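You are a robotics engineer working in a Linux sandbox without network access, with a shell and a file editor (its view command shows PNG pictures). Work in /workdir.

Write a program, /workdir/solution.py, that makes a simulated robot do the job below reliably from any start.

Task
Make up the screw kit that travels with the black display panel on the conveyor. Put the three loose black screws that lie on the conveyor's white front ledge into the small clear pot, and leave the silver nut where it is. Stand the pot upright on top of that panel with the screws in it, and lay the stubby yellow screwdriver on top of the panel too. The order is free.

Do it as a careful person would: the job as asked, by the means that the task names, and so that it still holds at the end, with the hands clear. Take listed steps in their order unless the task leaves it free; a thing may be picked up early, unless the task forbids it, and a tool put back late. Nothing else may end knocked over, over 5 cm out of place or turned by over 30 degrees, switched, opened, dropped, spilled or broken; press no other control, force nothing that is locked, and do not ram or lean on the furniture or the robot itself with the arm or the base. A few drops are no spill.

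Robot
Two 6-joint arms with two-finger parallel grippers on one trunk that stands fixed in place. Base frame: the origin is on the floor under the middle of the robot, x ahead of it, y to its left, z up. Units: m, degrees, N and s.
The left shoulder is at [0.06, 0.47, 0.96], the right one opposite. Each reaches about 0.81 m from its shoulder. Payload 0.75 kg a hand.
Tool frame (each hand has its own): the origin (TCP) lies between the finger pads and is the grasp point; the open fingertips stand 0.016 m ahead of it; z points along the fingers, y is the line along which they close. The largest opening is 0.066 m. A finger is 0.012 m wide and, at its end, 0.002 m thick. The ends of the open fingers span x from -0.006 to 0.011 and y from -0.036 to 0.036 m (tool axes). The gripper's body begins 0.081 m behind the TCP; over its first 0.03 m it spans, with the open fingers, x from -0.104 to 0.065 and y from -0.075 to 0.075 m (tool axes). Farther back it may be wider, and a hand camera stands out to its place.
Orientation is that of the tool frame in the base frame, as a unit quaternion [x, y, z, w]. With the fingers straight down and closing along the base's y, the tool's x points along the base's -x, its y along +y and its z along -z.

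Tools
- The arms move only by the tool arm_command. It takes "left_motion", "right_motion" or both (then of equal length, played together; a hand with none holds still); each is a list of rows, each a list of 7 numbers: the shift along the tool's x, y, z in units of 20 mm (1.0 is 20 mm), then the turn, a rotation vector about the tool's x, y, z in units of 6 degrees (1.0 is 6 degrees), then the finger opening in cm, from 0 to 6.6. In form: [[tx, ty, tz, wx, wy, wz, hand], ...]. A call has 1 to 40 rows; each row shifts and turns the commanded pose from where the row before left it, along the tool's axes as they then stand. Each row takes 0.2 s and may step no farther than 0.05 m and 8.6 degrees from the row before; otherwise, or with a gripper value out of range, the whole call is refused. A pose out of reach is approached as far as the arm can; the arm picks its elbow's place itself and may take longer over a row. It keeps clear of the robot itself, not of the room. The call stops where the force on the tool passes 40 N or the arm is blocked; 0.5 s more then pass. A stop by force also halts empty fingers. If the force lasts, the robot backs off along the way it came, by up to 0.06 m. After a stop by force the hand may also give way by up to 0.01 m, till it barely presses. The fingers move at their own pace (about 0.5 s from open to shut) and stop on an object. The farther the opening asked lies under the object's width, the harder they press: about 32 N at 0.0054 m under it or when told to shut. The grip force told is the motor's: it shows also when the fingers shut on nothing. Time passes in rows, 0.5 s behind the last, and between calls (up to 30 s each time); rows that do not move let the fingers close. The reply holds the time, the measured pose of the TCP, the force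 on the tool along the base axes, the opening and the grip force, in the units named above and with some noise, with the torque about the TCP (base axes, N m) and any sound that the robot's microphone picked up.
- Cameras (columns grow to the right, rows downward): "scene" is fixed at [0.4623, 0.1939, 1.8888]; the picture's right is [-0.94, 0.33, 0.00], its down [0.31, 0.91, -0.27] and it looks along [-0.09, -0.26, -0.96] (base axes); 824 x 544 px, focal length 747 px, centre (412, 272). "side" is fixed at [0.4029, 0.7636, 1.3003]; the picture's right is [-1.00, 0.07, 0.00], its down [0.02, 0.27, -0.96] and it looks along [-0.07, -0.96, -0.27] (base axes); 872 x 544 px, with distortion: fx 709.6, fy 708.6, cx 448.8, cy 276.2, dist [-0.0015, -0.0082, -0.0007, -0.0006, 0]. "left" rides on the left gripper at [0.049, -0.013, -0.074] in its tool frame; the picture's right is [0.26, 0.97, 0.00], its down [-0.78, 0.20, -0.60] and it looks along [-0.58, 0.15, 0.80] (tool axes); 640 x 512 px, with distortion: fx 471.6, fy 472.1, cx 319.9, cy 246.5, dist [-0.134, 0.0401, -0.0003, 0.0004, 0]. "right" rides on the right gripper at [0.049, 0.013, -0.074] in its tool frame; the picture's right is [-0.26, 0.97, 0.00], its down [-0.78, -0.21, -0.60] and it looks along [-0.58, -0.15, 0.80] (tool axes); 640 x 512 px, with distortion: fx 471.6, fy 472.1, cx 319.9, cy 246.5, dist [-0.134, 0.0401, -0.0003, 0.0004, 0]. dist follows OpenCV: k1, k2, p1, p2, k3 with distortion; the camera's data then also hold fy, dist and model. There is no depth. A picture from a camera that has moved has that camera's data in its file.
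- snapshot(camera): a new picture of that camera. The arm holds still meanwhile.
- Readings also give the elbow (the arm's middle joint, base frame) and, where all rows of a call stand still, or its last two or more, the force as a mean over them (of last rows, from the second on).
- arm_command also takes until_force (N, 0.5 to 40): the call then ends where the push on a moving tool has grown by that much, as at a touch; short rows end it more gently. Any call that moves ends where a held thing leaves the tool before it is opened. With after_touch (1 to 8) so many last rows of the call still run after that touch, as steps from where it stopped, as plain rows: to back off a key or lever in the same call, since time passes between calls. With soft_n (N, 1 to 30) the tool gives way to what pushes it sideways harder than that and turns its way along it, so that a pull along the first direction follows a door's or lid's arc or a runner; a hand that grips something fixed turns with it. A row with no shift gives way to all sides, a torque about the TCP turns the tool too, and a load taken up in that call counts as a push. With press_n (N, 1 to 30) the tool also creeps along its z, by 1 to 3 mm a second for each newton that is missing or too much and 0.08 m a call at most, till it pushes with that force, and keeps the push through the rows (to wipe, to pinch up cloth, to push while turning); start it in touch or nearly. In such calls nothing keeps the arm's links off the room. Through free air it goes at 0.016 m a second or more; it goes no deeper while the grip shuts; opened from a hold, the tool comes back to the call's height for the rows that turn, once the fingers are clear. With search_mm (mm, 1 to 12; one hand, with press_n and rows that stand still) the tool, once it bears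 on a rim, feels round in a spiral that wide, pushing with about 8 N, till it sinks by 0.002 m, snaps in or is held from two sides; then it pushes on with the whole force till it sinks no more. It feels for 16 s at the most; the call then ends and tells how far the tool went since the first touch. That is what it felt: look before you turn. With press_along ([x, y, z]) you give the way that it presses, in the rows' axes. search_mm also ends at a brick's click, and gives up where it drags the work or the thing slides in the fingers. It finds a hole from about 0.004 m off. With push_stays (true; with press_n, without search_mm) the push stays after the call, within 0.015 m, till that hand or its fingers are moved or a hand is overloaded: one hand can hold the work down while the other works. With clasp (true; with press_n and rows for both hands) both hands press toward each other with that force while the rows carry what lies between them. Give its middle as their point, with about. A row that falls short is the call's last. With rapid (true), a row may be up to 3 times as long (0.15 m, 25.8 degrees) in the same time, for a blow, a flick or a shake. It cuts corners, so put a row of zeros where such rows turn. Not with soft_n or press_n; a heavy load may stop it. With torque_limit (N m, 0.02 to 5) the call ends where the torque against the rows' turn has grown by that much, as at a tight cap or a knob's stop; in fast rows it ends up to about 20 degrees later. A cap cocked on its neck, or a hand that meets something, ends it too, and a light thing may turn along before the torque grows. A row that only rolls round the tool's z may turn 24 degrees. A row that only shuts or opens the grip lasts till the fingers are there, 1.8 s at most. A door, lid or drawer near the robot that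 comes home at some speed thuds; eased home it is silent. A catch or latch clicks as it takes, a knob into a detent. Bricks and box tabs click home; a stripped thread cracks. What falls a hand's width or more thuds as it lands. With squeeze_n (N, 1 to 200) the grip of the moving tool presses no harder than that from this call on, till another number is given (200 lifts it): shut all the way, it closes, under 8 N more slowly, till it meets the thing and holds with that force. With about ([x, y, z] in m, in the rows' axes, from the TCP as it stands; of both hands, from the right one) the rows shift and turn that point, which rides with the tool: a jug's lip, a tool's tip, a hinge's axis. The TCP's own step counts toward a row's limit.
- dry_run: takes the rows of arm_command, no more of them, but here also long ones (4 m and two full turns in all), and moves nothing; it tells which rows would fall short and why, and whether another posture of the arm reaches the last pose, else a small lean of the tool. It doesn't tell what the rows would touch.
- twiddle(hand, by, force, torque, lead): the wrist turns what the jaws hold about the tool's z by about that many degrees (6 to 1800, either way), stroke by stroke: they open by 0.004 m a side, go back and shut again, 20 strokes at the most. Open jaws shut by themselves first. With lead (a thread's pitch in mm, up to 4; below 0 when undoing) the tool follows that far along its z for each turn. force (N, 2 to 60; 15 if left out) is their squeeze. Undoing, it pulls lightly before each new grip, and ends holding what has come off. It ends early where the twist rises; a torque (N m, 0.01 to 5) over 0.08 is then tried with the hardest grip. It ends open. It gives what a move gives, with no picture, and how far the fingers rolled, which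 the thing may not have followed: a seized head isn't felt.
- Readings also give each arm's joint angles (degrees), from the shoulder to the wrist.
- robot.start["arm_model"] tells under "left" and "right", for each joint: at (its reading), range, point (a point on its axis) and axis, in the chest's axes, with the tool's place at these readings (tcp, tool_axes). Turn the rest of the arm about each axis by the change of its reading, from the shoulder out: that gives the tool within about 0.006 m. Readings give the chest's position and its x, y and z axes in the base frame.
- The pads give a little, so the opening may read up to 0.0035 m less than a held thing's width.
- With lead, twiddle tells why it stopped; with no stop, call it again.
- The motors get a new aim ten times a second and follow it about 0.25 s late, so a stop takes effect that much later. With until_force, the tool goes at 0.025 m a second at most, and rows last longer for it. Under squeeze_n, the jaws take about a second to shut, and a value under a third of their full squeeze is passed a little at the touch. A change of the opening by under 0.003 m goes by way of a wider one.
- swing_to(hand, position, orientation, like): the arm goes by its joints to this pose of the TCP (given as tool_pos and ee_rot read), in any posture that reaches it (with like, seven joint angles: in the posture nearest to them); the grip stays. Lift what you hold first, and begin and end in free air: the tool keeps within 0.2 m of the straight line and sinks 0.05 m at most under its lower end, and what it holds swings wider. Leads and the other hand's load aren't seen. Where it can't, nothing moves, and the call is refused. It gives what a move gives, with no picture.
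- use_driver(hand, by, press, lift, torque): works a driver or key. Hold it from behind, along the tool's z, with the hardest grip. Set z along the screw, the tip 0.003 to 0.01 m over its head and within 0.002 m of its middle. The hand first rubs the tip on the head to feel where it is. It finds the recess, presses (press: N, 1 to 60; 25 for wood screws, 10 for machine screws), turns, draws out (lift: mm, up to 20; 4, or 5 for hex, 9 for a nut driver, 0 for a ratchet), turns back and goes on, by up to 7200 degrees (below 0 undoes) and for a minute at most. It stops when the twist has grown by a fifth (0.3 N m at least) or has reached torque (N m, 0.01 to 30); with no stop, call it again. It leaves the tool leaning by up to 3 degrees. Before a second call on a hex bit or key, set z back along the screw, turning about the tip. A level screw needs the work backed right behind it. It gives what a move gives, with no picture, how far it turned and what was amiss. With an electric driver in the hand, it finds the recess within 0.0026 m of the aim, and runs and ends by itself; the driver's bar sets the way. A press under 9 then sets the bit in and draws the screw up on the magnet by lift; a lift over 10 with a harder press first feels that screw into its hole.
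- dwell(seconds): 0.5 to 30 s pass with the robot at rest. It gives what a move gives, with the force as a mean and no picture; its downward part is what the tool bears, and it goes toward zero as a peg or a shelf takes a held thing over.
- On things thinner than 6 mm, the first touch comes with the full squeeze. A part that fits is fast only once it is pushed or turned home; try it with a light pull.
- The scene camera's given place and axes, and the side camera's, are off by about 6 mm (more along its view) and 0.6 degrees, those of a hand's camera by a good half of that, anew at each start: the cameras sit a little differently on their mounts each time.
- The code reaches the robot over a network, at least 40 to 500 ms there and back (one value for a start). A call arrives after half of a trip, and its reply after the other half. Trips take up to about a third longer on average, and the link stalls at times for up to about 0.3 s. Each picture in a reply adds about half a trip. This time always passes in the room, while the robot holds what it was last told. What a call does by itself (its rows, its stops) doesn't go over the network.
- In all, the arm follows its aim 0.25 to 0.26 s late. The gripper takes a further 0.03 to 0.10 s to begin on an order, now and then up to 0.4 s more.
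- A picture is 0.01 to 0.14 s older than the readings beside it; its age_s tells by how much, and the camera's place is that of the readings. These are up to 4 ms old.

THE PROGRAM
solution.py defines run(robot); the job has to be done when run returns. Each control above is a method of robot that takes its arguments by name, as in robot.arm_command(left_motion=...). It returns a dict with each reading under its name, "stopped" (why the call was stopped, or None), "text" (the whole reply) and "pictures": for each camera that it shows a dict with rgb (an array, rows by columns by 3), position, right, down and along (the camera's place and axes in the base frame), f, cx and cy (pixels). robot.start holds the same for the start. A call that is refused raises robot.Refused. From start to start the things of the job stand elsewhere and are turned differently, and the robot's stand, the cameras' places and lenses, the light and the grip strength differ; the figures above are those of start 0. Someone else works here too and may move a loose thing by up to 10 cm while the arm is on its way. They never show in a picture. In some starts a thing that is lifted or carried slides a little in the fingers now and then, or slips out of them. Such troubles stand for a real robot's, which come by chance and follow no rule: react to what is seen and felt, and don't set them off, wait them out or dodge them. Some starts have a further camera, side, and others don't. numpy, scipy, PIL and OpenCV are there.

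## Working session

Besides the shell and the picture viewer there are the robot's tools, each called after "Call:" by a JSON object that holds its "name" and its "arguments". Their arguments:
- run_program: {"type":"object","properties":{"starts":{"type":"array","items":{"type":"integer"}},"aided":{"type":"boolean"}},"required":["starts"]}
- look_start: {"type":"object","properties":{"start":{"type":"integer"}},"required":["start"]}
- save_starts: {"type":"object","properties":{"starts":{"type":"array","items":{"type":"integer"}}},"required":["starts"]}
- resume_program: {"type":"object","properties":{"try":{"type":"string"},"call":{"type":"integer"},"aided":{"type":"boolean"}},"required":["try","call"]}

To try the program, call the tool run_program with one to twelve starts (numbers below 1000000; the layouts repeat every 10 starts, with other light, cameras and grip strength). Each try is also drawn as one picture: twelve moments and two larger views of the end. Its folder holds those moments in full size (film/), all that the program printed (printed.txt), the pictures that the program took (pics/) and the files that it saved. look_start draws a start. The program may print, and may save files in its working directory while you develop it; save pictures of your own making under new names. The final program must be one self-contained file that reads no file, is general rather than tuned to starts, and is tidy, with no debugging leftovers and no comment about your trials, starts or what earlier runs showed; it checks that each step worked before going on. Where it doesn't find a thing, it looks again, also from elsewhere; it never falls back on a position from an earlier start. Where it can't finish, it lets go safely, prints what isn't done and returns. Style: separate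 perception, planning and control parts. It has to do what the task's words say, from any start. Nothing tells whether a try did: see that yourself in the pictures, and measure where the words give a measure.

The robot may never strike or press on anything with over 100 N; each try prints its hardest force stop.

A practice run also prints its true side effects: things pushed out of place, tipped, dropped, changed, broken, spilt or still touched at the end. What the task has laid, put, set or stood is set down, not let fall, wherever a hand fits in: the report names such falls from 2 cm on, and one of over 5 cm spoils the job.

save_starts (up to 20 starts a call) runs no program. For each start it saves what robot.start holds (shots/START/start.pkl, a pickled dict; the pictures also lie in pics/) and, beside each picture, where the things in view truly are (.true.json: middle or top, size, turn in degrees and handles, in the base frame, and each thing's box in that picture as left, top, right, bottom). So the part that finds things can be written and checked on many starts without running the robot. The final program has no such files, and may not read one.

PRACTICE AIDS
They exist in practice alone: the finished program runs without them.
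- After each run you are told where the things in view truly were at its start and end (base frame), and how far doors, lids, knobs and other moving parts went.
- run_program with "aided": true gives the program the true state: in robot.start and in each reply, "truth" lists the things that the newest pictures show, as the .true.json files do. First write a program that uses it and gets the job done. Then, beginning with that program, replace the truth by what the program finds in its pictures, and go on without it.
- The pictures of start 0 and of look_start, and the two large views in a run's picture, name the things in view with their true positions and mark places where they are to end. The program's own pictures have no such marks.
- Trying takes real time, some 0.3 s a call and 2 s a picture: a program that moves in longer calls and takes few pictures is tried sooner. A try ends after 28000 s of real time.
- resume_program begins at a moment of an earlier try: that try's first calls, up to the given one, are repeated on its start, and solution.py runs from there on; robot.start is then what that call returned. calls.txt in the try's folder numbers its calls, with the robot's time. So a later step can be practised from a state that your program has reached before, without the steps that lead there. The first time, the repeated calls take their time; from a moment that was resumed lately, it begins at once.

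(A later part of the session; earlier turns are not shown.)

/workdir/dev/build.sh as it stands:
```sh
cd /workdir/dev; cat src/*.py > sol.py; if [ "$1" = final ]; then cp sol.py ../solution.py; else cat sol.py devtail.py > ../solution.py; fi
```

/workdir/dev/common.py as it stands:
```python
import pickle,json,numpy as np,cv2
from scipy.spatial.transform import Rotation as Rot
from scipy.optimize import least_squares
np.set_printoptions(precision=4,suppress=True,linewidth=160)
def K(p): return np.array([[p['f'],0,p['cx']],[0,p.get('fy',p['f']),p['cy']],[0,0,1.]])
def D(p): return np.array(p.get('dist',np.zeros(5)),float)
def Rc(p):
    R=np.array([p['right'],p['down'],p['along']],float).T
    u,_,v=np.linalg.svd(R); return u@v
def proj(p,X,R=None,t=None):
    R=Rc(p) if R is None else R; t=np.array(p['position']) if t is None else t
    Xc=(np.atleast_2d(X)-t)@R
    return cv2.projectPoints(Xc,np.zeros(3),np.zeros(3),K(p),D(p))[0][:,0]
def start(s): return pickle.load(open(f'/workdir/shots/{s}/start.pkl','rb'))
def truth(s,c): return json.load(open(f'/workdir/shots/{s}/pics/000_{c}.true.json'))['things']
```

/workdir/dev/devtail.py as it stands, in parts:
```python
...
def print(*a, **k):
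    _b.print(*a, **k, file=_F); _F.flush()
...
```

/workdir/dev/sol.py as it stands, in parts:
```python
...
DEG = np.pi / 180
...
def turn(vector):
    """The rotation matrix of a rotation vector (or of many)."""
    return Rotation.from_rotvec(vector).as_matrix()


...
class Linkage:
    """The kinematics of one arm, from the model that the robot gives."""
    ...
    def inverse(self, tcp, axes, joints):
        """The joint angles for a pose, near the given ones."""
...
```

```bash
cd /workdir/dev; cat src/40_job.py
```

```text
HELD_GAP = {SCREW: (0.0015, 0.011), POT: (0.028, 0.041), DRIVER: (0.026, 0.041)}
SQUEEZE = {SCREW: 200, POT: 25, DRIVER: 200}
MOST_TRIES = {SCREW: 18, POT: 8, DRIVER: 8}
MOST_ROUNDS, CLOSING_ROUNDS = 45, 4
CAMERAS_DIFFER = 0.035
SCREW_AREA, LEAST_AREA_ADDED = (45e-6, 115e-6), 12e-6
HIGH_Z = 1.10


class Handler:
    """Picks up, carries and sets down things with one arm, steered by that arm's camera."""

    def __init__(self, robot, side):
        self.arm = Arm(robot, side)
        self.shoulder = self.arm.linkage.shoulder
        self.park_place = at_height(self.shoulder + [0.2, 0, 0], HIGH_Z)
        self.calibrated = False
        self.load, self.way_back = None, []

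    def park(self):
        """Draw the empty hand up and aside, out of the fixed camera's sight."""
        arm = self.arm
        if np.linalg.norm(arm.tcp - self.park_place) < 0.03:
            return
        if arm.tip[2] < LEDGE_Z + 0.04:
            arm.move(arm.tcp + 0.05 * UP, speed=0.08)
        if arm.tcp[2] < HIGH_Z - 0.015:
            homeward = 0.5 * (HIGH_Z - arm.tcp[2]) * (self.shoulder - arm.tcp)
            arm.move(at_height(arm.tcp + homeward, HIGH_Z))
        arm.opening = FULL_GAP
        self.wind_toward(arm.twist)
        arm.anchor()

    def wind_toward(self, twist):
        """At the park place, turn the wrist to the same side of its stop as this twist."""
        self.arm.move(self.park_place, Attitude(np.sign(np.pi - twist) * 80 * DEG), speed=0.22)

    def calibrate(self, conveyor):
        """Measure the camera's mount over the ledge's free end, until two measures agree."""
        mounts = []
        for shift in (0.0, 0.03, -0.03, 0.06, 0.09, -0.06):
            spot = conveyor.ledge_at(self.shoulder[1] + np.sign(self.shoulder[1]) * shift)
            self.arm.move(spot - 0.03 * conveyor.inward + 0.085 * UP,
                          Attitude(conveyor.ledge.angle + np.pi), speed=0.2, rest=8)
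            mount = self.arm.measure_mount()
            if mount is not None:
                self.arm.mount = mount
                if any(np.linalg.norm(mount[0] - other[0]) < 0.001 for other in mounts):
                    break
                mounts.append(mount)
        self.calibrated = True
        self.park()

    # ---- looking

    def look_from(self, tcp, attitude):
        twist = wrist_posture(self.shoulder, tcp, attitude.axes)[1]
        if abs(twist - self.arm.twist) > 110 * DEG:
            self.park()
            self.wind_toward(twist)
        self.arm.opening = FULL_GAP
        self.arm.settle(tcp, attitude, 0.006, speed=0.18)
        return self.arm.look()

    def see(self, thing, within=0.016):
        """The thing as the camera finds it now, near where it was; None if it is not there."""
        found = FINDERS[thing.kind](self.arm.look(), thing.surroundings(within))
        found = [other for other in found if apart(other.point, thing.point) < 1.5 * within]
        return min(found, key=lambda other: apart(other.point, thing.point), default=None)

    def steer(self, thing, aim, attitude, height, tolerance):
        """Hover over a thing, and correct until the camera finds the hand in line with it."""
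        for attempt in range(6):
            self.arm.settle(aim(thing, attitude) + height * UP, attitude, 0.7 * tolerance)
            kind, thing = thing.kind, self.see(thing)
            if thing is None:
                raise Setback(f"the {kind} is not seen where it was")
            if apart(aim(thing, attitude), self.arm.tcp) < tolerance * (1 + 0.15 * attempt):
                return thing
        raise Setback(f"the hand does not come into line with the {thing.kind}")

    # ---- gripping

    def straddle(self, screw, attitude):
        """Stand the fingertips on the ledge with the screw's shank between them."""
        arm = self.arm
        arm.opening = 2 * OPEN_GAP[SCREW]
        screw = self.steer(screw, grip_tcp, attitude, 0.046, 0.004)
        arm.set_fingers(OPEN_GAP[SCREW])
        for _ in range(3):
            screw = self.steer(screw, grip_tcp, attitude, 0.012, 0.002)
            arm.touch_down(grip_tcp(screw, attitude)[2], keep_touch=True)
            felt = screw.floor + (arm.tcp - grip_tcp(screw, attitude))[2]
            screw = screw.set_on(at_height(screw.point, felt))
            screw = self.see(screw) or screw
            along, across, _ = (grip_tcp(screw, attitude) - arm.tcp) @ arm.axes
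            if abs(along) < 0.003 and abs(across) < 0.005:
                return screw
        raise Setback("the fingertips do not come down beside the screw")

    def grip(self, thing, attitude):
        """Close the fingers on a thing, and return it as it was last seen."""
        arm = self.arm
        if thing.kind == SCREW:
            thing = self.straddle(thing, attitude)
        else:
            arm.opening = OPEN_GAP[thing.kind]
            thing = self.steer(thing, grip_tcp, attitude, 0.036, 0.0025)
            arm.settle(grip_tcp(thing, attitude), attitude, 0.0025, speed=0.05)
        self.load, self.way_back = thing.kind, [(arm.tcp, attitude)]
        arm.set_fingers(0, SQUEEZE[thing.kind])
        self.check_hold()
        return thing

    def check_hold(self):
        narrowest, widest = HELD_GAP[self.load]
        if not narrowest < self.arm.gap < widest:
            raise Setback(f"the {self.load} is not held: the gap is {self.arm.gap * 1000:.0f} mm")

    def carry(self, tcp, attitude):
        self.arm.settle(tcp, attitude, 0.004, speed=0.13)
        self.way_back.append((tcp, attitude))
        self.check_hold()

    # ---- letting go

    def set_down(self, tcp, attitude):
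        """Lower the load until it is borne, let go, and back away along the fingers."""
        arm = self.arm
        arm.settle(tcp + 0.014 * UP, attitude, 0.004, speed=0.05)
        arm.touch_down(tcp[2])
        arm.set_fingers(arm.gap + 0.006)
        arm.set_fingers(max(OPEN_GAP[self.load], arm.gap + 0.008))
        self.load = None
        arm.move(arm.tcp + 0.04 * UP - 0.04 * arm.axes[:, 2], speed=0.07)

    def put_back(self):
        """If anything is still in the fingers, take it back the way it came."""
        if self.load is not None and self.arm.gap > HELD_GAP[SCREW][0]:
            while len(self.way_back) > 1:
                self.arm.settle(*self.way_back.pop(), 0.006, speed=0.13)
            self.set_down(*self.way_back[0])
        self.load = None

    def release_in_pot(self, pot, attitude, screw_middle):
        """Dip the screw into the pot, and open so little that the fingers don't wedge in it."""
        arm = self.arm
        offset = drop_offset(attitude, arm.gap + 0.005, screw_middle)

        def aim(target, attitude):
            return tip_to_tcp(target.point + offset, attitude)
        pot = self.steer(pot, aim, attitude, DROP_DEPTH + 0.011, 0.002)
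        self.check_hold()
        arm.move(aim(pot, attitude) + 0.001 * UP, speed=0.03)
        arm.set_fingers(arm.gap + 0.0052)
        self.load = None
        arm.set_fingers(min(arm.opening - 0.0032, arm.gap - 0.0015))
        arm.move(arm.tcp + 0.04 * UP, speed=0.05)
        return pot


class Job:
    """Looks at the conveyor, does the next thing that is not yet done, and looks again."""

    def __init__(self, robot):
        self.robot = robot
        self.hands = [Handler(robot, side) for side in ("left", "right")]
        self.layout = None
        self.placed, self.unconfirmed = {}, []
        self.screws_in_pot, self.black_in_pot = 0, 0.0
        self.tries, self.misses, self.searches = Counter(), Counter(), Counter()

    # ---- knowing where things are

    def choose_hand(self, plan_for):
        """The hand with the cheapest plan, and that plan; None if neither has one."""
        plans = {hand: plan_for(Planner(hand.shoulder, self.layout)) for hand in self.hands}
        hand = min(plans, key=lambda hand: total_cost(plans[hand]) + self.misses[hand] // 2
                   - 4 * apart(hand.arm.tcp, hand.park_place))
        if np.isinf(total_cost(plans[hand])):
            return None, None
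        for other in self.hands:
            if other is not hand:
                other.park()
        if not hand.calibrated:
            hand.calibrate(self.layout.conveyor)
        return hand, plans[hand]

    def is_phantom(self, thing):
        """Whether a hand has twice looked in vain for such a thing at this very spot."""
        return sum(other.kind == thing.kind and apart(other.point, thing.point) < 0.004
                   for other in self.unconfirmed) >= 2

    def map_scene(self):
        view = View(self.robot.snapshot(camera="scene")["pictures"]["scene"])
        conveyor = find_conveyor(view) or (self.layout and self.layout.conveyor)
        if conveyor is None:
            raise Setback("the conveyor and the panel are not seen")
        self.layout = Layout(conveyor, [thing for thing in find_things(view, conveyor.ledge)
                                        if not self.is_phantom(thing)])
        self.layout.take_over(find_driver(view, conveyor.screen) + find_pot(view, conveyor.screen))

    def look_down_on(self, point, height):
        """A view from whichever hand gets over the point best; None if neither does."""
        hand, plan = self.choose_hand(lambda planner: [planner.look(point, height)])
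        return hand and hand.look_from(plan[0].tcp, plan[0].attitude)

    def missing(self):
        """The kinds of things of which fewer are known than the job has."""
        wanted = {DRIVER: 1, POT: 1, SCREW: min(SCREW_COUNT - self.screws_in_pot, 1)}
        return tuple(kind for kind in wanted if len(self.layout.every(kind)) < wanted[kind])

    def clear_hands(self):
        for hand in self.hands:
            hand.put_back()
            hand.park()

    def survey(self):
        """Map the scene, and search with the hands' cameras for what the fixed one lacks."""
        self.clear_hands()
        self.map_scene()
        if self.missing() and self.searches[self.missing()] < 2:
            self.search()
            self.searches[self.missing()] += 1
            self.clear_hands()

    def search(self):
        """Look from close by into the pot, at what was set down, and along the ledge."""
        conveyor = self.layout.conveyor
        if SCREW in self.missing() and POT not in self.missing():
            self.count_screws(self.layout.the(POT))
        patches = [self.placed[kind].surroundings(0.04) for kind in self.missing()
                   if kind in self.placed]
        patches += [replace(conveyor.ledge, centre=conveyor.ledge_at(y), half_y=0.09)
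                    for y in np.arange(-0.4, 0.41, 0.08)]
        for patch in patches:
            view = self.missing() and self.look_down_on(patch.centre, HIGH_Z - FINGERTIP[2])
            if view:
                self.layout.take_over([thing for thing in find_things(view, patch)
                                       if thing.kind != SCREW or not is_panel(thing.floor)])

    def look_closer(self, hand, thing, attitude):
        """Find the thing and its neighbours again from the hand that is to grip it."""
        tcp = viewpoint(thing.point, attitude, thing.floor + 0.075)
        inward = self.layout.conveyor.inward
        tcp -= max((tcp - thing.point) @ inward - 0.01, 0) * inward
        nearby = replace(self.layout.conveyor.ledge, half_y=0.11,
                         centre=self.layout.conveyor.ledge_at(thing.point[1]))
        seen = find_things(hand.look_from(tcp, attitude), nearby)
        match = min((other for other in seen if other.kind == thing.kind),
                    key=lambda other: apart(other.point, thing.point), default=None)
        if match is None or apart(match.point, thing.point) > CAMERAS_DIFFER:
            self.unconfirmed.append(thing)
            raise Setback(f"the {thing.kind} is not seen where it was")
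        self.layout.shift(at_height(match.point - thing.point, 0))
        self.layout.take_over(seen)
        return match

    def count_screws(self, pot):
        """Look into the pot; the screws in it show by the area that they cover."""
        view = self.look_down_on(pot.point, pot.floor + 0.07)
        found = view and find_pot(view, pot.surroundings(CAMERAS_DIFFER))
        if found:
            area = black_area_in(view, found[0])
            count = self.screws_in_pot + (area > self.black_in_pot + LEAST_AREA_ADDED)
            fewest, most = area // SCREW_AREA[1] + 1, area // SCREW_AREA[0]
            self.screws_in_pot, self.black_in_pot = int(min(max(count, fewest), most)), area

    # ---- the steps

    def planner(self, hand):
        """A planner for poses that the hand gets to without unwinding its wrist."""
        return Planner(hand.shoulder, self.layout, hand.arm.twist)

    def take(self, thing, patch):
        """Grip a thing that is to go onto a patch or, without one, into the pot.

        Returns the hand, the thing as gripped, the grip and the release; None if no hand can.
        """
        hand, plan = self.choose_hand(lambda planner: planner.move(thing, patch))
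        if hand is None:
            return None
        self.misses[hand] += 1
        thing = self.look_closer(hand, thing, plan[0].attitude)
        grip, release = self.planner(hand).move(thing, patch)
        if np.isinf(grip.cost):
            return None
        thing = hand.grip(thing, grip.attitude)
        self.misses.clear()
        release.tcp = release.tcp + (hand.arm.tcp - grip.tcp) * UP
        return hand, thing, replace(grip, tcp=hand.arm.tcp), release

    def move_onto(self, thing, patch):
        """Take a thing to a free spot of a patch; False if no hand can."""
        taken = self.take(thing, patch)
        if taken is None:
            return False
        hand, thing, grip, release = taken
        there = self.placed[thing.kind] = carried(thing, grip, release)
        above = release.tcp + (0.028 if is_panel(there.floor) else 0.048) * UP
        for pose in self.planner(hand).way(thing, grip, above) + [(above, release.attitude)]:
            hand.carry(*pose)
        hand.set_down(release.tcp, release.attitude)
        if hand.see(there, 0.02) is None:
            raise Setback(f"the {thing.kind} is not seen where it was set down")
        return True

    def put_in_pot(self, screw):
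        """Take a screw into the pot; False if no hand can."""
        taken = self.take(screw, None)
        if taken is None:
            return False
        hand, screw, grip, drop = taken
        screw_middle = (screw.point - hand.arm.tip) @ hand.arm.axes[:, 0]
        pot = self.layout.the(POT)
        above = tip_to_tcp(at_height(pot.point - 0.018 * heading(drop.attitude.yaw),
                                     pot.floor + POT_HEIGHT + 0.020), drop.attitude)
        for pose in self.planner(hand).way(screw, grip, above) + [(above, drop.attitude)]:
            hand.carry(*pose)
        pot = hand.see(pot, 0.02)
        if pot is None:
            raise Setback("the pot is not seen where it was")
        self.count_screws(hand.release_in_pot(pot, drop.attitude, screw_middle))
        return True

    def next_thing(self):
        """The screwdriver goes first and the pot last, so that nothing passes over the filled pot."""
        for kind in (DRIVER, SCREW, POT) if self.layout.the(POT) else (DRIVER,):
            things = [thing for thing in self.layout.every(kind) if not is_panel(thing.floor)]
            if things and self.tries[kind] < MOST_TRIES[kind]:
                self.tries[kind] += 1
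                return things[self.tries[kind] % len(things)]
        return None

    def handle(self, thing):
        """Take a thing to its place, or else shift what is in the way of that along the ledge."""
        conveyor = self.layout.conveyor
        middle = replace(conveyor.ledge, centre=conveyor.ledge_at(0.0), half_y=0.16)
        if thing.kind == SCREW:
            done = (self.put_in_pot(thing) or self.move_onto(self.layout.the(POT), middle)
                    or self.move_onto(thing, middle))
        else:
            done = (self.move_onto(thing, place_for(conveyor, thing.kind))
                    or self.move_onto(thing, middle))
        if not done:
            raise Setback(f"no hand can take the {thing.kind} from where it is")

    def undone(self):
        """What the last survey shows not to be done."""
        if self.layout is None:
            return ["the conveyor and the panel were not found"]
        faults = [f"the {kind} is not on the panel" for kind in (DRIVER, POT)
                  if not any(is_panel(thing.floor) for thing in self.layout.every(kind))]
        if self.screws_in_pot < SCREW_COUNT:
            faults.append(f"only {self.screws_in_pot} of {SCREW_COUNT} screws were seen in the pot")
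        return faults

    def run(self):
        for rounds_left in range(MOST_ROUNDS, 0, -1):
            try:
                self.survey()
                thing = self.next_thing()
                if thing is None or rounds_left <= CLOSING_ROUNDS:
                    break
                self.handle(thing)
            except (Setback, self.robot.Refused) as setback:
                print(f"Setback: {setback}")
        faults = self.undone()
        print("Not done: " + "; ".join(faults) if faults else
              "Done: the pot with the screws and the screwdriver are on the panel")


def run(robot):
    Job(robot).run()
```

```bash
cd /workdir; ls runs | tail -30; ls runs/012* | head -40; cat dev/a9.py; cat dev/runlog.py
```

```text
009_start27
009_start29
010_start30
010_start32
010_start34
010_start35
010_start36
010_start38
010_start41
010_start47
011_start40
011_start42
011_start43
011_start44
011_start45
011_start46
011_start48
011_start49
011_start50
011_start51
011_start55
011_start57
012_start30
012_start32
012_start35
012_start38
012_start42
012_start43
012_start48
012_start49
runs/012_start30:
calls.txt
film
film.png
log.pkl
pics
printed.txt
solution.py
trace.txt

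runs/012_start32:
calls.txt
film
film.png
log.pkl
pics
printed.txt
solution.py
trace.txt

runs/012_start35:
calls.txt
film
film.png
log.pkl
pics
printed.txt
solution.py
trace.txt

runs/012_start38:
calls.txt
film
film.png
log.pkl
pics
printed.txt
solution.py
trace.txt

from common import *
from sol import *
import time,sys
def layout_of(s):
    T={}
    for c in ('scene','left','right','side'):
        try:
            for t in truth(s,c): T.setdefault(t['name'],{})[tuple(t['centre'])]=t
        except FileNotFoundError: pass
    pan=at_height(np.array(list(T['display panel'])[0]),PANEL_Z)
    c=Conveyor(Patch(np.array([pan[0]-0.197,0,0.9]),0.065,0.5),Patch(pan,PANEL_WIDTH/2,PANEL_LENGTH/2),Patch(pan+[0,0.098,0],SCREEN_WIDTH/2,SCREEN_LENGTH/2))
    d=list(T['stubby screwdriver'].values())[0]
    S=[Thing(SCREW,np.array(p),0.9,a*DEG) for p,a in zip(sorted(T['black screw'],key=lambda p:p[1]),(14,-12,167))]
    return Layout(c,S+[Thing(POT,np.array(list(T['small pot'])[0])+[0,0,.015],0.9),Thing(DRIVER,np.array(d['handles'][0]),0.9,d['yaw']*DEG)])
SH={'l':np.array([.06,.47,.96]),'r':np.array([.06,-.47,.96])}
def f(c): return f'{c.cost:.1f}'+(str((c.attitude.angles/DEG).round().astype(int).tolist()).replace(' ','') if np.isfinite(c.cost) else '')
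def best(L,t,patch): return min(((h,Planner(SH[h],L).move(t,patch)) for h in SH),key=lambda x:total_cost(x[1]))
if __name__=='__main__':
  for s in range(10):
    L=layout_of(s); t0=time.time(); o=[]
    for t in L.every(DRIVER)+L.every(SCREW)+L.every(POT):
        h,p=best(L,t,None if t.kind==SCREW else place_for(L.conveyor,t.kind))
        o.append(f'{h} {f(p[0])} {f(p[1])}')
        if t.kind!=SCREW:
            w=Planner(SH[h],L).way(t,p[0],p[1].tcp+0.028*UP)
            o[-1]+=f' {((p[1].tcp-L.conveyor.screen.centre)[:2]*1e3).round()} via {w[1][0][:2].round(3)} {w[1][1].yaw/DEG%360:.0f}'
            L.take_over([carried(t,*p)])
    print(s,' | '.join(o),round(time.time()-t0,1))
import pickle, glob, os, numpy as np
from PIL import Image
import sol
def pics(run):
    log = pickle.load(open(f'/workdir/runs/{run}/log.pkl','rb'))
    files = sorted(f for f in glob.glob(f'/workdir/runs/{run}/pics/*.png') if not os.path.basename(f).startswith('000'))
    ps = [e for e in log if e['kind']=='pic']
    assert len(ps)==len(files), (len(ps), len(files))
    for e,f in zip(ps,files): e['file']=f
    return ps
def view(e):
    p = dict(e['pic']); p['rgb']=np.array(Image.open(e['file']).convert('RGB'))
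    if 'origin' not in e: return sol.View(p)
    v = sol.View(p, e['origin'], e['axes'])
    for side in (1,-1): v.hide(e['tcp'] + sol.finger_corners(e['gap'], side) @ e['tool'].T)
    return v
```

```bash
cd /workdir; grep -n -E "^>|Setback" runs/012_start30/trace.txt | cut -c1-260 | head -90
```

```text
6:> map_scene () -> None (screwdriver[0.3759 0.1819 0.9165]@-152/f0.9000, pot[ 0.3442 -0.0864  0.9365]@0/f0.9000, screw[0.3498 0.0361 0.9035]@165/f0.9000, screw[ 0.3677 -0.1758  0.9035]@15/f0.9000, screw[ 0.368  -0.039   0.9035]@-10/f0.9000)
17:> choose_hand (.) -> (left, ([1.44 att[28. 42.  0.] [0.3732 0.1804 0.9162]], [2.58 att[343.  42.   0.] [0.557  0.115  1.0372]])) 
21:> look_closer (left, screwdriver[0.3759 0.1819 0.9165]@-152/f0.9000, att[28. 42.  0.]) -> screwdriver[0.3719 0.2027 0.9165]@-147/f0.9000 (screwdriver[0.3719 0.2027 0.9165]@-147/f0.9000, pot[ 0.3402 -0.0655  0.9365]@0/f0.9000, screw[0.3458 0.0569 0.9035]@165
27:> see (left) -> screwdriver[0.3768 0.2019 0.9165]@-148/f0.9000 
33:> see (left) -> screwdriver[0.377  0.201  0.9165]@-148/f0.9000 
37:> grip (screwdriver[0.3719 0.2027 0.9165]@-147/f0.9000, att[33. 42.  0.]) -> screwdriver[0.377  0.201  0.9165]@-148/f0.9000 
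38:> take (screwdriver[0.3759 0.1819 0.9165]@-152/f0.9000, patch[0.56   0.1141 1.021 ]) -> (left, screwdriver[0.377  0.201  0.9165]@-148/f0.9000, [1.49 att[33. 42.  0.] [0.3763 0.1991 0.9172]], [2.62 att[348.  42.   0.] [0.557  0.1148 1.0382]]) 
48:Setback: TEST DROP at [0.3577 0.1169 1.0736]
54:> map_scene () -> None (screwdriver[0.3472 0.073  0.9165]@-164/f0.9000, pot[ 0.3453 -0.0921  0.9268]@0/f0.9000, screw[0.3499 0.0362 0.9035]@165/f0.9000, screw[ 0.3677 -0.1758  0.9035]@15/f0.9000, screw[ 0.368  -0.039   0.9035]@-10/f0.9000)
55:> choose_hand (.) -> (left, ([1.44 att[16. 42.  0.] [0.3442 0.0721 0.9162]], [2.56 att[346.  42.   0.] [0.557  0.1149 1.0372]])) 
59:> look_closer (left, screwdriver[0.3472 0.073  0.9165]@-164/f0.9000, att[16. 42.  0.]) -> screwdriver[0.3492 0.0981 0.9165]@-158/f0.9000 (screwdriver[0.3492 0.0981 0.9165]@-158/f0.9000, screw[0.3483 0.0628 0.9035]@171/f0.9000, pot[ 0.3474 -0.067   0.9268]@0
69:> see (left) -> screwdriver[0.3534 0.0958 0.9165]@-158/f0.9000 
73:> see (left) -> screwdriver[0.353  0.0957 0.9165]@-158/f0.9000 
79:> grip (screwdriver[0.3492 0.0981 0.9165]@-158/f0.9000, att[22. 42.  0.]) -> screwdriver[0.353  0.0957 0.9165]@-158/f0.9000 
80:> take (screwdriver[0.3472 0.073  0.9165]@-164/f0.9000, patch[0.56   0.1141 1.021 ]) -> (left, screwdriver[0.353  0.0957 0.9165]@-158/f0.9000, [1.49 att[22. 42.  0.] [0.3516 0.0953 0.9172]], [2.72 att[352.  42.   0.] [0.5569 0.1145 1.0382]]) 
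105:> see (left) -> screwdriver[0.5515 0.1103 1.0375]@174/f1.0210 
109:> map_scene () -> None (screwdriver[0.5553 0.0944 1.0375]@170/f1.0210, pot[ 0.3458 -0.0927  0.926 ]@0/f0.9000, screw[0.3498 0.036  0.9035]@164/f0.9000, screw[ 0.3677 -0.1758  0.9035]@15/f0.9000, screw[ 0.368  -0.039   0.9035]@-10/f0.9000)
120:> choose_hand (.) -> (right, ([0.29 att[15.  6. -4.] [ 0.367  -0.175   0.9168]], [0.07 att[15.  4.  0.] [ 0.3429 -0.0935  0.9318]])) 
124:> look_closer (right, screw[ 0.3677 -0.1758  0.9035]@15/f0.9000, att[15.  6. -4.]) -> screw[ 0.3745 -0.1798  0.9035]@11/f0.9000 (pot[ 0.3561 -0.0955  0.9286]@0/f0.9000, screw[ 0.3745 -0.1798  0.9035]@11/f0.9000, screwdriver[0.5621 0.0905 1.0375]@170/f1.021
130:> see (right) -> screw[ 0.3742 -0.1797  0.9035]@9/f0.9000 
137:> see (right) -> screw[ 0.3746 -0.1803  0.9035]@13/f0.9000 
145:> see (right) -> screw[ 0.3742 -0.1805  0.9035]@13/f0.9000 
157:> see (right) -> screw[ 0.3737 -0.1798  0.902 ]@10/f0.8985 
163:> see (right) -> screw[ 0.3738 -0.1799  0.902 ]@13/f0.8985 
173:> see (right) -> screw[ 0.3739 -0.1801  0.902 ]@13/f0.8985 
184:> see (right) -> screw[ 0.3742 -0.18    0.9019]@10/f0.8984 
186:> grip (screw[ 0.3745 -0.1798  0.9035]@11/f0.9000, att[11. 12.  0.]) -> screw[ 0.3742 -0.18    0.9019]@10/f0.8984 
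187:> take (screw[ 0.3677 -0.1758  0.9035]@15/f0.9000, None) -> (right, screw[ 0.3742 -0.18    0.9019]@10/f0.8984, [0.40 att[11. 12.  0.] [ 0.3742 -0.1815  0.9146]], [0.05 att[15.  4.  0.] [ 0.3532 -0.0962  0.9328]]) 
194:Setback: TEST DROP at [ 0.3432 -0.1195  0.9651]
200:> map_scene () -> None (screwdriver[0.5553 0.0943 1.0375]@170/f1.0210, pot[ 0.3458 -0.094   0.9242]@0/f0.9000, screw[0.3499 0.036  0.9035]@164/f0.9000, screw[ 0.368  -0.039   0.9035]@-10/f0.9000)
201:> choose_hand (.) -> (right, ([2.21 att[344.  12.   8.] [0.3406 0.0364 0.9174]], [0.06 att[330.   4.   0.] [ 0.3433 -0.0926  0.93  ]])) 
211:> look_closer (right, screw[0.3499 0.036  0.9035]@164/f0.9000, att[344.  12.   8.]) -> screw[0.358  0.0298 0.9035]@166/f0.9000 (screw[0.358  0.0298 0.9035]@166/f0.9000, screwdriver[0.5634 0.0881 1.0375]@170/f1.0210, pot[ 0.3539 -0.1003  0.9242]@0/f0.9000, 
221:> see (right) -> screw[0.3571 0.029  0.9035]@166/f0.9000 
225:> see (right) -> screw[0.3566 0.0288 0.9035]@166/f0.9000 
236:> see (right) -> screw[0.3573 0.0287 0.9035]@166/f0.9000 
246:> see (right) -> screw[0.3566 0.0297 0.8995]@167/f0.8960 
256:> see (right) -> screw[0.3562 0.0298 0.8995]@166/f0.8960 
266:> see (right) -> screw[0.3559 0.0297 0.8995]@166/f0.8960 
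272:> see (right) -> screw[0.3563 0.0296 0.8995]@166/f0.8960 
279:> see (right) -> screw[0.3566 0.0296 0.8995]@167/f0.8960 
281:> grip (screw[0.358  0.0298 0.9035]@166/f0.9000, att[346.   6.   8.]) -> screw[0.3566 0.0296 0.8995]@167/f0.8960 
282:> take (screw[0.3499 0.036  0.9035]@164/f0.9000, None) -> (right, screw[0.3566 0.0296 0.8995]@167/f0.8960, [2.07 att[346.   6.   8.] [0.3464 0.0281 0.9134]], [0.07 att[345.   4.   0.] [ 0.3511 -0.0995  0.9259]]) 
290:> see (right) -> pot[ 0.3514 -0.0973  0.9287]@0/f0.9000 
294:> see (right) -> pot[ 0.3513 -0.0968  0.9284]@0/f0.9000 
302:> see (right) -> pot[ 0.3518 -0.0965  0.9285]@0/f0.9000 
306:> see (right) -> pot[ 0.3512 -0.0964  0.9275]@0/f0.9000 
313:> choose_hand (.) -> (right, ([0.00 att[ 0. 27.  0.] [ 0.3419 -0.0964  0.9831]])) 
317:> count_screws (job n=1 A=91) -> None 
323:> map_scene () -> None (screwdriver[0.5553 0.0944 1.0375]@170/f1.0210, pot[ 0.3444 -0.0953  0.9226]@0/f0.9000, screw[ 0.368  -0.039   0.9035]@-11/f0.9000)
324:> choose_hand (.) -> (right, ([0.29 att[-11.   6.   4.] [ 0.3674 -0.0398  0.9168]], [0.06 att[345.   4.   0.] [ 0.3416 -0.0946  0.9283]])) 
328:> look_closer (right, screw[ 0.368  -0.039   0.9035]@-11/f0.9000, att[-11.   6.   4.]) -> screw[ 0.375  -0.0441  0.9035]@-16/f0.9000 (pot[ 0.3456 -0.0943  0.923 ]@0/f0.9000, screw[ 0.375  -0.0441  0.9035]@-16/f0.9000, screwdriver[0.5623 0.0892 1.0375]@170/
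334:> see (right) -> screw[ 0.3752 -0.0445  0.9035]@-16/f0.9000 
343:> see (right) -> screw[ 0.3749 -0.0442  0.9035]@-16/f0.9000 
353:> see (right) -> screw[ 0.3746 -0.0442  0.9035]@-16/f0.9000 
365:> see (right) -> screw[ 0.3741 -0.0442  0.9006]@-15/f0.8971 
367:> grip (screw[ 0.375  -0.0441  0.9035]@-16/f0.9000, att[-16.  12.   0.]) -> screw[ 0.3741 -0.0442  0.9006]@-15/f0.8971 
368:> take (screw[ 0.368  -0.039   0.9035]@-11/f0.9000, None) -> (right, screw[ 0.3741 -0.0442  0.9006]@-15/f0.8971, [0.49 att[-16.  12.   0.] [ 0.3726 -0.0442  0.9132]], [0.07 att[345.   4.   0.] [ 0.3428 -0.0935  0.9258]]) 
374:> see (right) -> pot[ 0.3498 -0.0982  0.9283]@0/f0.9000 
382:> see (right) -> pot[ 0.3505 -0.097   0.928 ]@0/f0.9000 
388:> see (right) -> pot[ 0.3505 -0.097   0.927 ]@0/f0.9000 
392:> see (right) -> pot[ 0.3505 -0.0968  0.9273]@0/f0.9000 
396:> see (right) -> pot[ 0.3505 -0.0968  0.926 ]@0/f0.9000 
403:> choose_hand (.) -> (right, ([0.00 att[ 0. 27.  0.] [ 0.3412 -0.0968  0.9831]])) 
407:> count_screws (job n=2 A=175) -> None 
413:> map_scene () -> None (screwdriver[0.5553 0.0944 1.0375]@170/f1.0210, pot[ 0.3472 -0.0976  0.9237]@0/f0.9000, screw[ 0.3681 -0.177   0.9035]@12/f0.9000)
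414:> choose_hand (.) -> (right, ([0.24 att[12.  6.  0.] [ 0.3678 -0.1771  0.9162]], [0.07 att[15.  4.  0.] [ 0.3444 -0.0983  0.9295]])) 
418:> look_closer (right, screw[ 0.3681 -0.177   0.9035]@12/f0.9000, att[12.  6.  0.]) -> screw[ 0.3744 -0.1809  0.9035]@11/f0.9000 (pot[ 0.3578 -0.0995  0.9291]@0/f0.9000, screw[ 0.3744 -0.1809  0.9035]@11/f0.9000, screwdriver[0.5616 0.0905 1.0375]@170/f1.021
424:> see (right) -> screw[ 0.3745 -0.1808  0.9035]@10/f0.9000 
435:> see (right) -> screw[ 0.3744 -0.1815  0.9035]@13/f0.9000 
446:> see (right) -> screw[ 0.3739 -0.1811  0.9021]@10/f0.8986 
456:> see (right) -> screw[ 0.3741 -0.1812  0.9021]@13/f0.8986 
464:> see (right) -> screw[ 0.3743 -0.1809  0.9021]@10/f0.8986 
466:> grip (screw[ 0.3744 -0.1809  0.9035]@11/f0.9000, att[11. 12.  0.]) -> screw[ 0.3743 -0.1809  0.9021]@10/f0.8986 
467:> take (screw[ 0.3681 -0.177   0.9035]@12/f0.9000, None) -> (right, screw[ 0.3743 -0.1809  0.9021]@10/f0.8986, [0.40 att[11. 12.  0.] [ 0.3714 -0.1825  0.9147]], [0.05 att[15.  4.  0.] [ 0.355  -0.1002  0.9334]]) 
473:> see (right) -> pot[ 0.3541 -0.1002  0.9293]@0/f0.9000 
479:> see (right) -> pot[ 0.3543 -0.0996  0.9284]@0/f0.9000 
483:> see (right) -> pot[ 0.3545 -0.0996  0.93  ]@0/f0.9000 
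490:> choose_hand (.) -> (right, ([0.00 att[ 0. 27.  0.] [ 0.3452 -0.0996  0.9831]])) 
494:> count_screws (job n=3 A=247) -> None 
500:> map_scene () -> None (screwdriver[0.5553 0.0943 1.0375]@170/f1.0210, pot[ 0.3495 -0.0989  0.9229]@0/f0.9000)
501:> choose_hand (.) -> (None, None) 
502:> take (pot[ 0.3495 -0.0989  0.9229]@0/f0.9000, patch[0.56  0.07  1.021]) -> None 
503:> choose_hand (.) -> (right, ([0.12 att[272.  12.   0.] [ 0.3494 -0.0959  0.9171]], [0.27 att[287.  12.   0.] [ 0.3571 -0.0771  0.9171]])) 
507:> look_closer (right, pot[ 0.3495 -0.0989  0.9229]@0/f0.9000, att[272.  12.   0.]) -> pot[ 0.3561 -0.1014  0.9296]@0/f0.9000 (pot[ 0.3561 -0.1014  0.9296]@0/f0.9000, screwdriver[0.562  0.0919 1.0375]@170/f1.0210)
517:> see (right) -> pot[ 0.3548 -0.1011  0.929 ]@0/f0.9000 
521:> see (right) -> pot[ 0.3546 -0.1013  0.9291]@0/f0.9000 
525:> grip (pot[ 0.3561 -0.1014  0.9296]@0/f0.9000, att[271.   6.   0.]) -> pot[ 0.3546 -0.1013  0.9291]@0/f0.9000 
526:> take (pot[ 0.3495 -0.0989  0.9229]@0/f0.9000, patch[0.358 0.    0.9  ]) -> (right, pot[ 0.3546 -0.1013  0.9291]@0/f0.9000, [0.08 att[271.   6.   0.] [ 0.3549 -0.097   0.9236]], [0.34 att[301.   6.   0.] [ 0.3566 -0.0576  0.9236]]) 
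547:> see (right) -> pot[ 0.3581 -0.058   0.926 ]@0/f0.9000 
553:> map_scene () -> None (screwdriver[0.5553 0.0943 1.0375]@170/f1.0210, pot[ 0.3527 -0.056   0.9246]@0/f0.9000)
```

```bash
cd /workdir; for s in 35 42 43; do echo == $s; grep -n -B7 "does not get" runs/012_start$s/trace.txt | cut -c1-200 | head -24; grep -n "TEST DROP" runs/012_start$s/trace.txt; done
```

```text
== 35
415-~  l t=388.5 to [0.5268 0.1574 1.0964] by [ 288.1 -332.4   24.1] err [-14.6 -48.8  83.3] F [-9.7  8.9 -5.4] gap 0.066
416-~    _s2 tcp [0.5339 0.1445 1.0942] F [ 21.4 -16.7  11.2] gap 0.066
417-~  l t=390.3 to [0.5268 0.1574 1.0964] by [ 14.6  48.8 -83.3] err [  7.1 -12.9  -2.2] F [ 21.4 -16.7  11.2] gap 0.066
418-~    _s2 tcp [0.5361 0.1521 1.0395] F [ 19.7 -16.3   5.8] gap 0.066
419-~  l t=391.8 to [0.5268 0.1574 1.0964] by [-7.1 12.9  2.2] err [  9.3  -5.3 -56.9] F [ 19.7 -16.3   5.8] gap 0.066
420-~    _s2 tcp [0.5487 0.1835 1.099 ] F [ 8.6 -5.8 -2.2] gap 0.066
421-~  l t=393.4 to [0.5268 0.1574 1.0964] by [-9.3  5.3 56.9] err [21.9 26.1  2.6] F [ 8.6 -5.8 -2.2] gap 0.066
422:Setback: the left hand does not get to where it is sent
52:Setback: TEST DROP at [0.3571 0.2385 1.0671]
147:Setback: TEST DROP at [0.3424 0.0196 0.9665]
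406:Setback: TEST DROP at [0.4899 0.1525 1.0668]
== 42
404-~  l t=386.7 to [0.3151 0.1307 0.9886] by [  90.9 -362.9  -60.6] err [ -6.5 -79.4 113.9] F [-6.8 14.6 -7.3] gap 0.066
405-~    _s2 tcp [0.3333 0.0944 1.0356] F [  8.8 -13.1   3.2] gap 0.066
406-~  l t=389.1 to [0.3151 0.1307 0.9886] by [   6.5   79.4 -113.9] err [ 18.2 -36.3  47. ] F [  8.8 -13.1   3.2] gap 0.066
407-~    _s2 tcp [0.3514 0.161  0.9176] F [ -8.1 -21.2  10.4] gap 0.0648
408-~  l t=391.3 to [0.3151 0.1307 0.9886] by [-18.2  36.3 -47. ] err [ 36.3  30.3 -71. ] F [ -8.1 -21.2  10.4] gap 0.0648
409-~    _s2 tcp [0.3367 0.1434 0.9776] F [-0.2  1.5 -7.7] gap 0.066
410-~  l t=393.1 to [0.3151 0.1307 0.9886] by [-36.3 -30.3  71. ] err [ 21.6  12.7 -11. ] F [-0.2  1.5 -7.7] gap 0.066
411:Setback: the left hand does not get to where it is sent
39:Setback: TEST DROP at [0.5284 0.2106 1.0667]
122:Setback: TEST DROP at [ 0.3006 -0.0198  0.9669]
395:Setback: TEST DROP at [0.3889 0.1247 1.0652]
== 43
162-~  r t=159.3 to [0.3304 0.0104 0.9286] by [ -1.7  -1.5 -36.4] err [2.1 4.2 6.5] F [1.7 4.6 7.1] gap 0.02
163-~    _s2 tcp [0.3302 0.0095 0.9197] F [4.  9.8 4.9] gap 0.02
164-~  r t=160.5 to [0.3304 0.0104 0.9286] by [-2.1 -4.2 -6.5] err [-0.2 -0.9 -8.9] F [4.  9.8 4.9] gap 0.02
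165-~    _s2 tcp [0.3277 0.0109 0.9284] F [ -6.3 -16.5  -6. ] gap 0.02
166-~  r t=161.7 to [0.3304 0.0104 0.9286] by [0.2 0.9 8.9] err [-2.7  0.5 -0.2] F [ -6.3 -16.5  -6. ] gap 0.02
167-~    _s2 tcp [ 0.3599 -0.0096  0.9283] F [-24.7 -20.2  -1.8] gap 0.0196
168-~  r t=163.1 to [0.3304 0.0104 0.9286] by [ 2.7 -0.5  0.2] err [ 29.5 -20.   -0.3] F [-24.7 -20.2  -1.8] gap 0.0196
169:Setback: the right hand does not get to where it is sent
41:Setback: TEST DROP at [0.304  0.1571 1.0687]
142:Setback: TEST DROP at [ 0.2922 -0.0432  0.9669]
392:Setback: TEST DROP at [0.4836 0.066  1.0658]
```

```bash
cd /workdir/dev; sh build.sh; cat > d1.py <<'E'
import pickle,glob,sys,numpy as np
from sol import *
np.set_printoptions(precision=2,suppress=True,linewidth=200)
st=pickle.load(open('/workdir/shots/0/start.pkl','rb'))
L=[]
for r in sorted(glob.glob('/workdir/runs/01[01]_*')):
    log=pickle.load(open(r+'/log.pkl','rb'))
    for side in ('left','right'):
        lk=Linkage(st,side); pose=None; last=None
        for e in log:
            if e['kind']=='swing_to' and e['args']['hand']==side:
                pose=np.array(e['args']['position']),Rotation.from_quat(e['args']['orientation']).as_matrix()
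            if e['kind']=='arm_command' and f'{side}_motion' in e['args'] and pose is not None:
                p,R=pose
                rows=e['args'][f'{side}_motion']
                for row in rows:
                    p=p+R@np.array(row[:3])*0.02; R=R@turn(np.array(row[3:6])*6*DEG)
                pose=p,R
                rp=e['reply']; j=np.array(rp[f'{side}_joint angles'])[Linkage.MOVING]*DEG
                try:
                    j=lk.inverse(np.array(rp[f'{side}_tool_pos']),Rotation.from_quat(rp[f'{side}_ee_rot']).as_matrix(),j)
                    c=lk.inverse(p,R,j)
                except Setback: continue
                if len(rows)>2: L.append((c-j)/DEG)
L=np.array(L); print(len(L))
for q in (0,0.1,1,5,25,50,75,95,99,99.9,100): print(q,np.percentile(L,q,axis=0))
E
python3 d1.py
```

```text
1991
0 [-18.74 -22.18 -22.05  -2.22  -7.18 -27.94]
0.1 [ -5.32 -17.16  -2.55  -2.04  -6.24 -13.83]
1 [-0.67 -3.03 -1.73 -0.65 -0.82 -1.  ]
5 [-0.35 -2.73 -1.35 -0.4  -0.55 -0.54]
25 [-0.15 -2.15 -0.89 -0.15 -0.24 -0.24]
50 [-0.   -0.78 -0.43 -0.02 -0.   -0.05]
75 [ 0.13 -0.2   0.02  0.12  0.23  0.16]
95 [0.29 0.08 0.41 0.33 0.56 0.44]
99 [0.46 0.3  0.75 0.6  0.79 0.68]
99.9 [ 0.89  0.65 23.09  1.68  1.1   1.3 ]
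100 [ 1.41 15.19 27.89  3.99  2.98  1.83]
```

```bash
cd /workdir/dev; sed -i 's|if len(rows)>2: L.append((c-j)/DEG)|if len(rows)>2:\n                    L.append((c-j)/DEG)\n                    if (abs(L[-1])>[1.2,3.6,2.4,1.2,1.4,1.5]).any(): print(r[-12:],side,rp["time_s"],len(rows),L[-1],rp[f"{side}_tool_pos"],p.round(3))|' d1.py; python3 d1.py | head -60
```

```text
/010_start34 left 85.1 17 [-1.41 -1.13  0.25  0.41  0.26 -1.07] [0.256, 0.4667, 1.105] [0.25 0.47 1.11]
/010_start34 right 239.6 4 [ 0.04 -3.7   0.78 -0.12 -0.61 -0.09] [0.3296, 0.0039, 0.9642] [0.33 0.   0.99]
/010_start35 right 200.2 16 [-0.18  0.63 -2.62 -0.05  0.83 -0.56] [0.3716, -0.0562, 0.981] [ 0.38 -0.05  0.99]
/010_start36 left 78.3 10 [-0.23  0.16 -2.44  0.14  1.12 -0.29] [0.5553, 0.0941, 1.0619] [0.56 0.09 1.08]
/010_start36 right 351.4 6 [ 0.01 -0.23  0.69  1.44 -0.81 -1.39] [0.374, -0.1095, 0.9159] [ 0.37 -0.11  0.92]
/011_start45 left 79.9 12 [-2.   -1.39 -0.52  1.5   0.36 -1.67] [0.2585, 0.4715, 1.1028] [0.26 0.47 1.11]
/011_start45 left 114.5 3 [-0.4  -1.09  0.09  1.68 -0.06 -1.95] [0.3881, 0.2241, 0.9511] [0.39 0.23 0.96]
/011_start45 left 117.4 3 [-0.   -1.21  0.22  1.67 -0.57 -1.85] [0.3908, 0.2218, 0.9551] [0.39 0.22 0.96]
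/011_start45 left 123.2 4 [-0.41 -1.63 -0.67  2.33 -0.34 -2.57] [0.3893, 0.2212, 0.9637] [0.39 0.22 0.98]
/011_start45 left 293.6 7 [ 0.07 -1.58 -2.55  0.03  1.02 -0.52] [0.334, 0.0359, 1.101] [0.33 0.04 1.13]
/011_start45 left 487.9 11 [ 0.78  0.32  0.39 -1.55 -0.47  1.83] [0.3868, 0.359, 0.9879] [0.39 0.36 0.99]
/011_start46 right 195.9 8 [ -5.6  -17.14  23.08  -2.22  -5.97 -13.52] [0.3498, -0.0151, 0.9532] [ 0.35 -0.11  0.98]
/011_start46 right 197.9 6 [ -5.32 -19.53  23.83  -2.04  -5.51 -13.82] [0.3499, -0.0116, 1.0033] [ 0.35 -0.11  1.04]
/011_start46 right 199.9 6 [ -5.18 -22.18  27.89  -1.65  -7.18 -14.33] [0.3347, -0.0329, 1.0982] [ 0.33 -0.13  1.14]
/011_start46 right 203.3 13 [-18.74  15.19 -22.05  -2.11   2.98 -27.94] [0.257, -0.4704, 1.1017] [ 0.32 -0.57  1.15]
/011_start46 right 326.9 14 [ 1.41 -0.51  0.01 -0.82  0.33  1.44] [0.2587, -0.4719, 1.1019] [ 0.26 -0.47  1.1 ]
/011_start48 left 294.3 8 [-0.19 -1.96  2.28  0.17 -1.45  0.07] [0.4933, 0.1426, 1.1209] [0.49 0.14 1.13]
/011_start51 left 234.9 6 [ 0.79 -2.82  1.68  0.2  -4.21 -3.43] [0.2947, -0.0244, 0.9642] [ 0.29 -0.04  0.98]
/011_start51 left 237.0 7 [ 1.08 -7.79  7.01  0.49 -6.73 -3.57] [0.283, 0.0099, 1.1038] [0.27 0.01 1.14]
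/011_start51 left 241.2 18 [-3.47  3.43  0.65  3.99 -6.24 -8.1 ] [0.2572, 0.472, 1.1035] [0.29 0.47 1.09]
/011_start55 left 186.0 14 [-1.52 -0.87  0.2  -0.03 -0.09 -1.2 ] [0.2553, 0.4647, 1.1099] [0.25 0.47 1.11]
1991
0 [-18.74 -22.18 -22.05  -2.22  -7.18 -27.94]
0.1 [ -5.32 -17.16  -2.55  -2.04  -6.24 -13.83]
1 [-0.67 -3.03 -1.73 -0.65 -0.82 -1.  ]
5 [-0.35 -2.73 -1.35 -0.4  -0.55 -0.54]
25 [-0.15 -2.15 -0.89 -0.15 -0.24 -0.24]
50 [-0.   -0.78 -0.43 -0.02 -0.   -0.05]
75 [ 0.13 -0.2   0.02  0.12  0.23  0.16]
95 [0.29 0.08 0.41 0.33 0.56 0.44]
99 [0.46 0.3  0.75 0.6  0.79 0.68]
99.9 [ 0.89  0.65 23.09  1.68  1.1   1.3 ]
100 [ 1.41 15.19 27.89  3.99  2.98  1.83]
```

```bash
cd /workdir/dev; cat > d2.py <<'E'
import re,glob,numpy as np
np.set_printoptions(precision=0,suppress=True,linewidth=200)
def P(s,kind):
    return [np.array(m.split(),float) for m in re.findall(r'\b'+kind+r'\[([^\]]*)\]',s)]
D=[]
for r in sorted(glob.glob('/workdir/runs/009*')+glob.glob('/workdir/runs/01[01]_*')):
    T=[l for l in open(r+'/trace.txt') if l.startswith(('>','Setback'))]
    for i,l in enumerate(T):
        for kind in ('screwdriver','pot'):
            if l.startswith('> look_closer') and re.match(r'> look_closer \(\w+, '+kind+r'\[',l):
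                a,b=P(l,kind)[:2]; off=b-a
                j=i+1
                while not T[j].startswith('> map_scene'): j+=1
                if any(t.startswith('Setback') for t in T[i:j]): continue
                h=P(T[j-1],kind); s=P(T[j],kind)
                if h and s and s[0][2]>1:
                    o2=h[0]-s[0]; D.append(np.r_[off[:2],o2[:2]]*1e3); print(r[-11:],l.split('(')[1][:5],kind[:6],D[-1])
D=np.array(D); print('rms no shift',np.sqrt((D[:,2:]**2).mean(0)),'shift',np.sqrt(((D[:,2:]-D[:,:2])**2).mean(0)))
E
python3 d2.py
```

```text
009_start21 left, screwd [-7. -8. -1. -4.]
009_start21 left, pot [-3. -5.  2. -0.]
009_start23 left, pot [-23.  -3. -16.   2.]
009_start27 left, screwd [-1. -4.  1. -1.]
009_start27 left, pot [-2.  2.  0.  4.]
009_start29 left, screwd [-9.  4. -3.  3.]
009_start29 left, pot [-1.  9. -5.  8.]
010_start30 left, screwd [-4. 21. -3. 16.]
010_start30 left, pot [14. 20. -4. 12.]
010_start32 left, screwd [17. 10.  9.  5.]
010_start32 left, pot [ 5.  3. 10.  5.]
010_start34 left, screwd [-5. 17. -6. 11.]
010_start34 left, pot [-1. 17. -6. 12.]
010_start35 left, screwd [  7. -29.   0. -24.]
010_start35 left, pot [  3. -20.   2. -22.]
010_start36 left, screwd [ 1. 29. -2. 23.]
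010_start36 right pot [-4. 12.  0. 12.]
010_start38 left, screwd [-14.  -2. -10.  -4.]
010_start38 left, pot [-9.  5. -8.  1.]
010_start41 left, screwd [-3. -1.  0. -3.]
010_start41 left, pot [-1.  1. -1.  0.]
010_start47 left, screwd [ -7. -12.  -9.  -8.]
010_start47 left, pot [-14. -10. -11.  -6.]
011_start40 left, screwd [-21.  21. -16.  12.]
011_start40 right pot [-16.  -4. -17.  -2.]
011_start42 left, screwd [-2. -6. -2. -0.]
011_start42 left, pot [-2. -5. -3. -4.]
011_start43 left, screwd [17.  4. 11.  3.]
011_start43 left, pot [8. 3. 8. 2.]
011_start44 left, screwd [ 7. -1.  3. 28.]
011_start44 left, pot [ 5. 32.  5. 27.]
011_start45 left, screwd [ 7.  9.  9. 11.]
011_start45 left, pot [ 9. 10. 10. 12.]
011_start46 left, screwd [ 5. 12.  1.  9.]
011_start48 left, screwd [-19.  -3. -10.  -6.]
011_start48 left, pot [-12.  -2.  -8.  -4.]
011_start49 left, screwd [-4.  1.  1. -3.]
011_start49 left, pot [ 1.  3. -0.  0.]
011_start50 left, screwd [-6.  3. -5. -6.]
011_start50 left, pot [  8. -14.  -2. -12.]
011_start51 left, screwd [-11. -29. -11. -26.]
011_start51 left, pot [ -8. -16. -10. -22.]
011_start55 left, screwd [-14. -13. -17.  -6.]
011_start57 left, screwd [-5.  4. -3.  7.]
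011_start57 left, pot [-10.   8.  -5.   8.]
rms no shift [ 8. 12.] shift [5. 6.]
```

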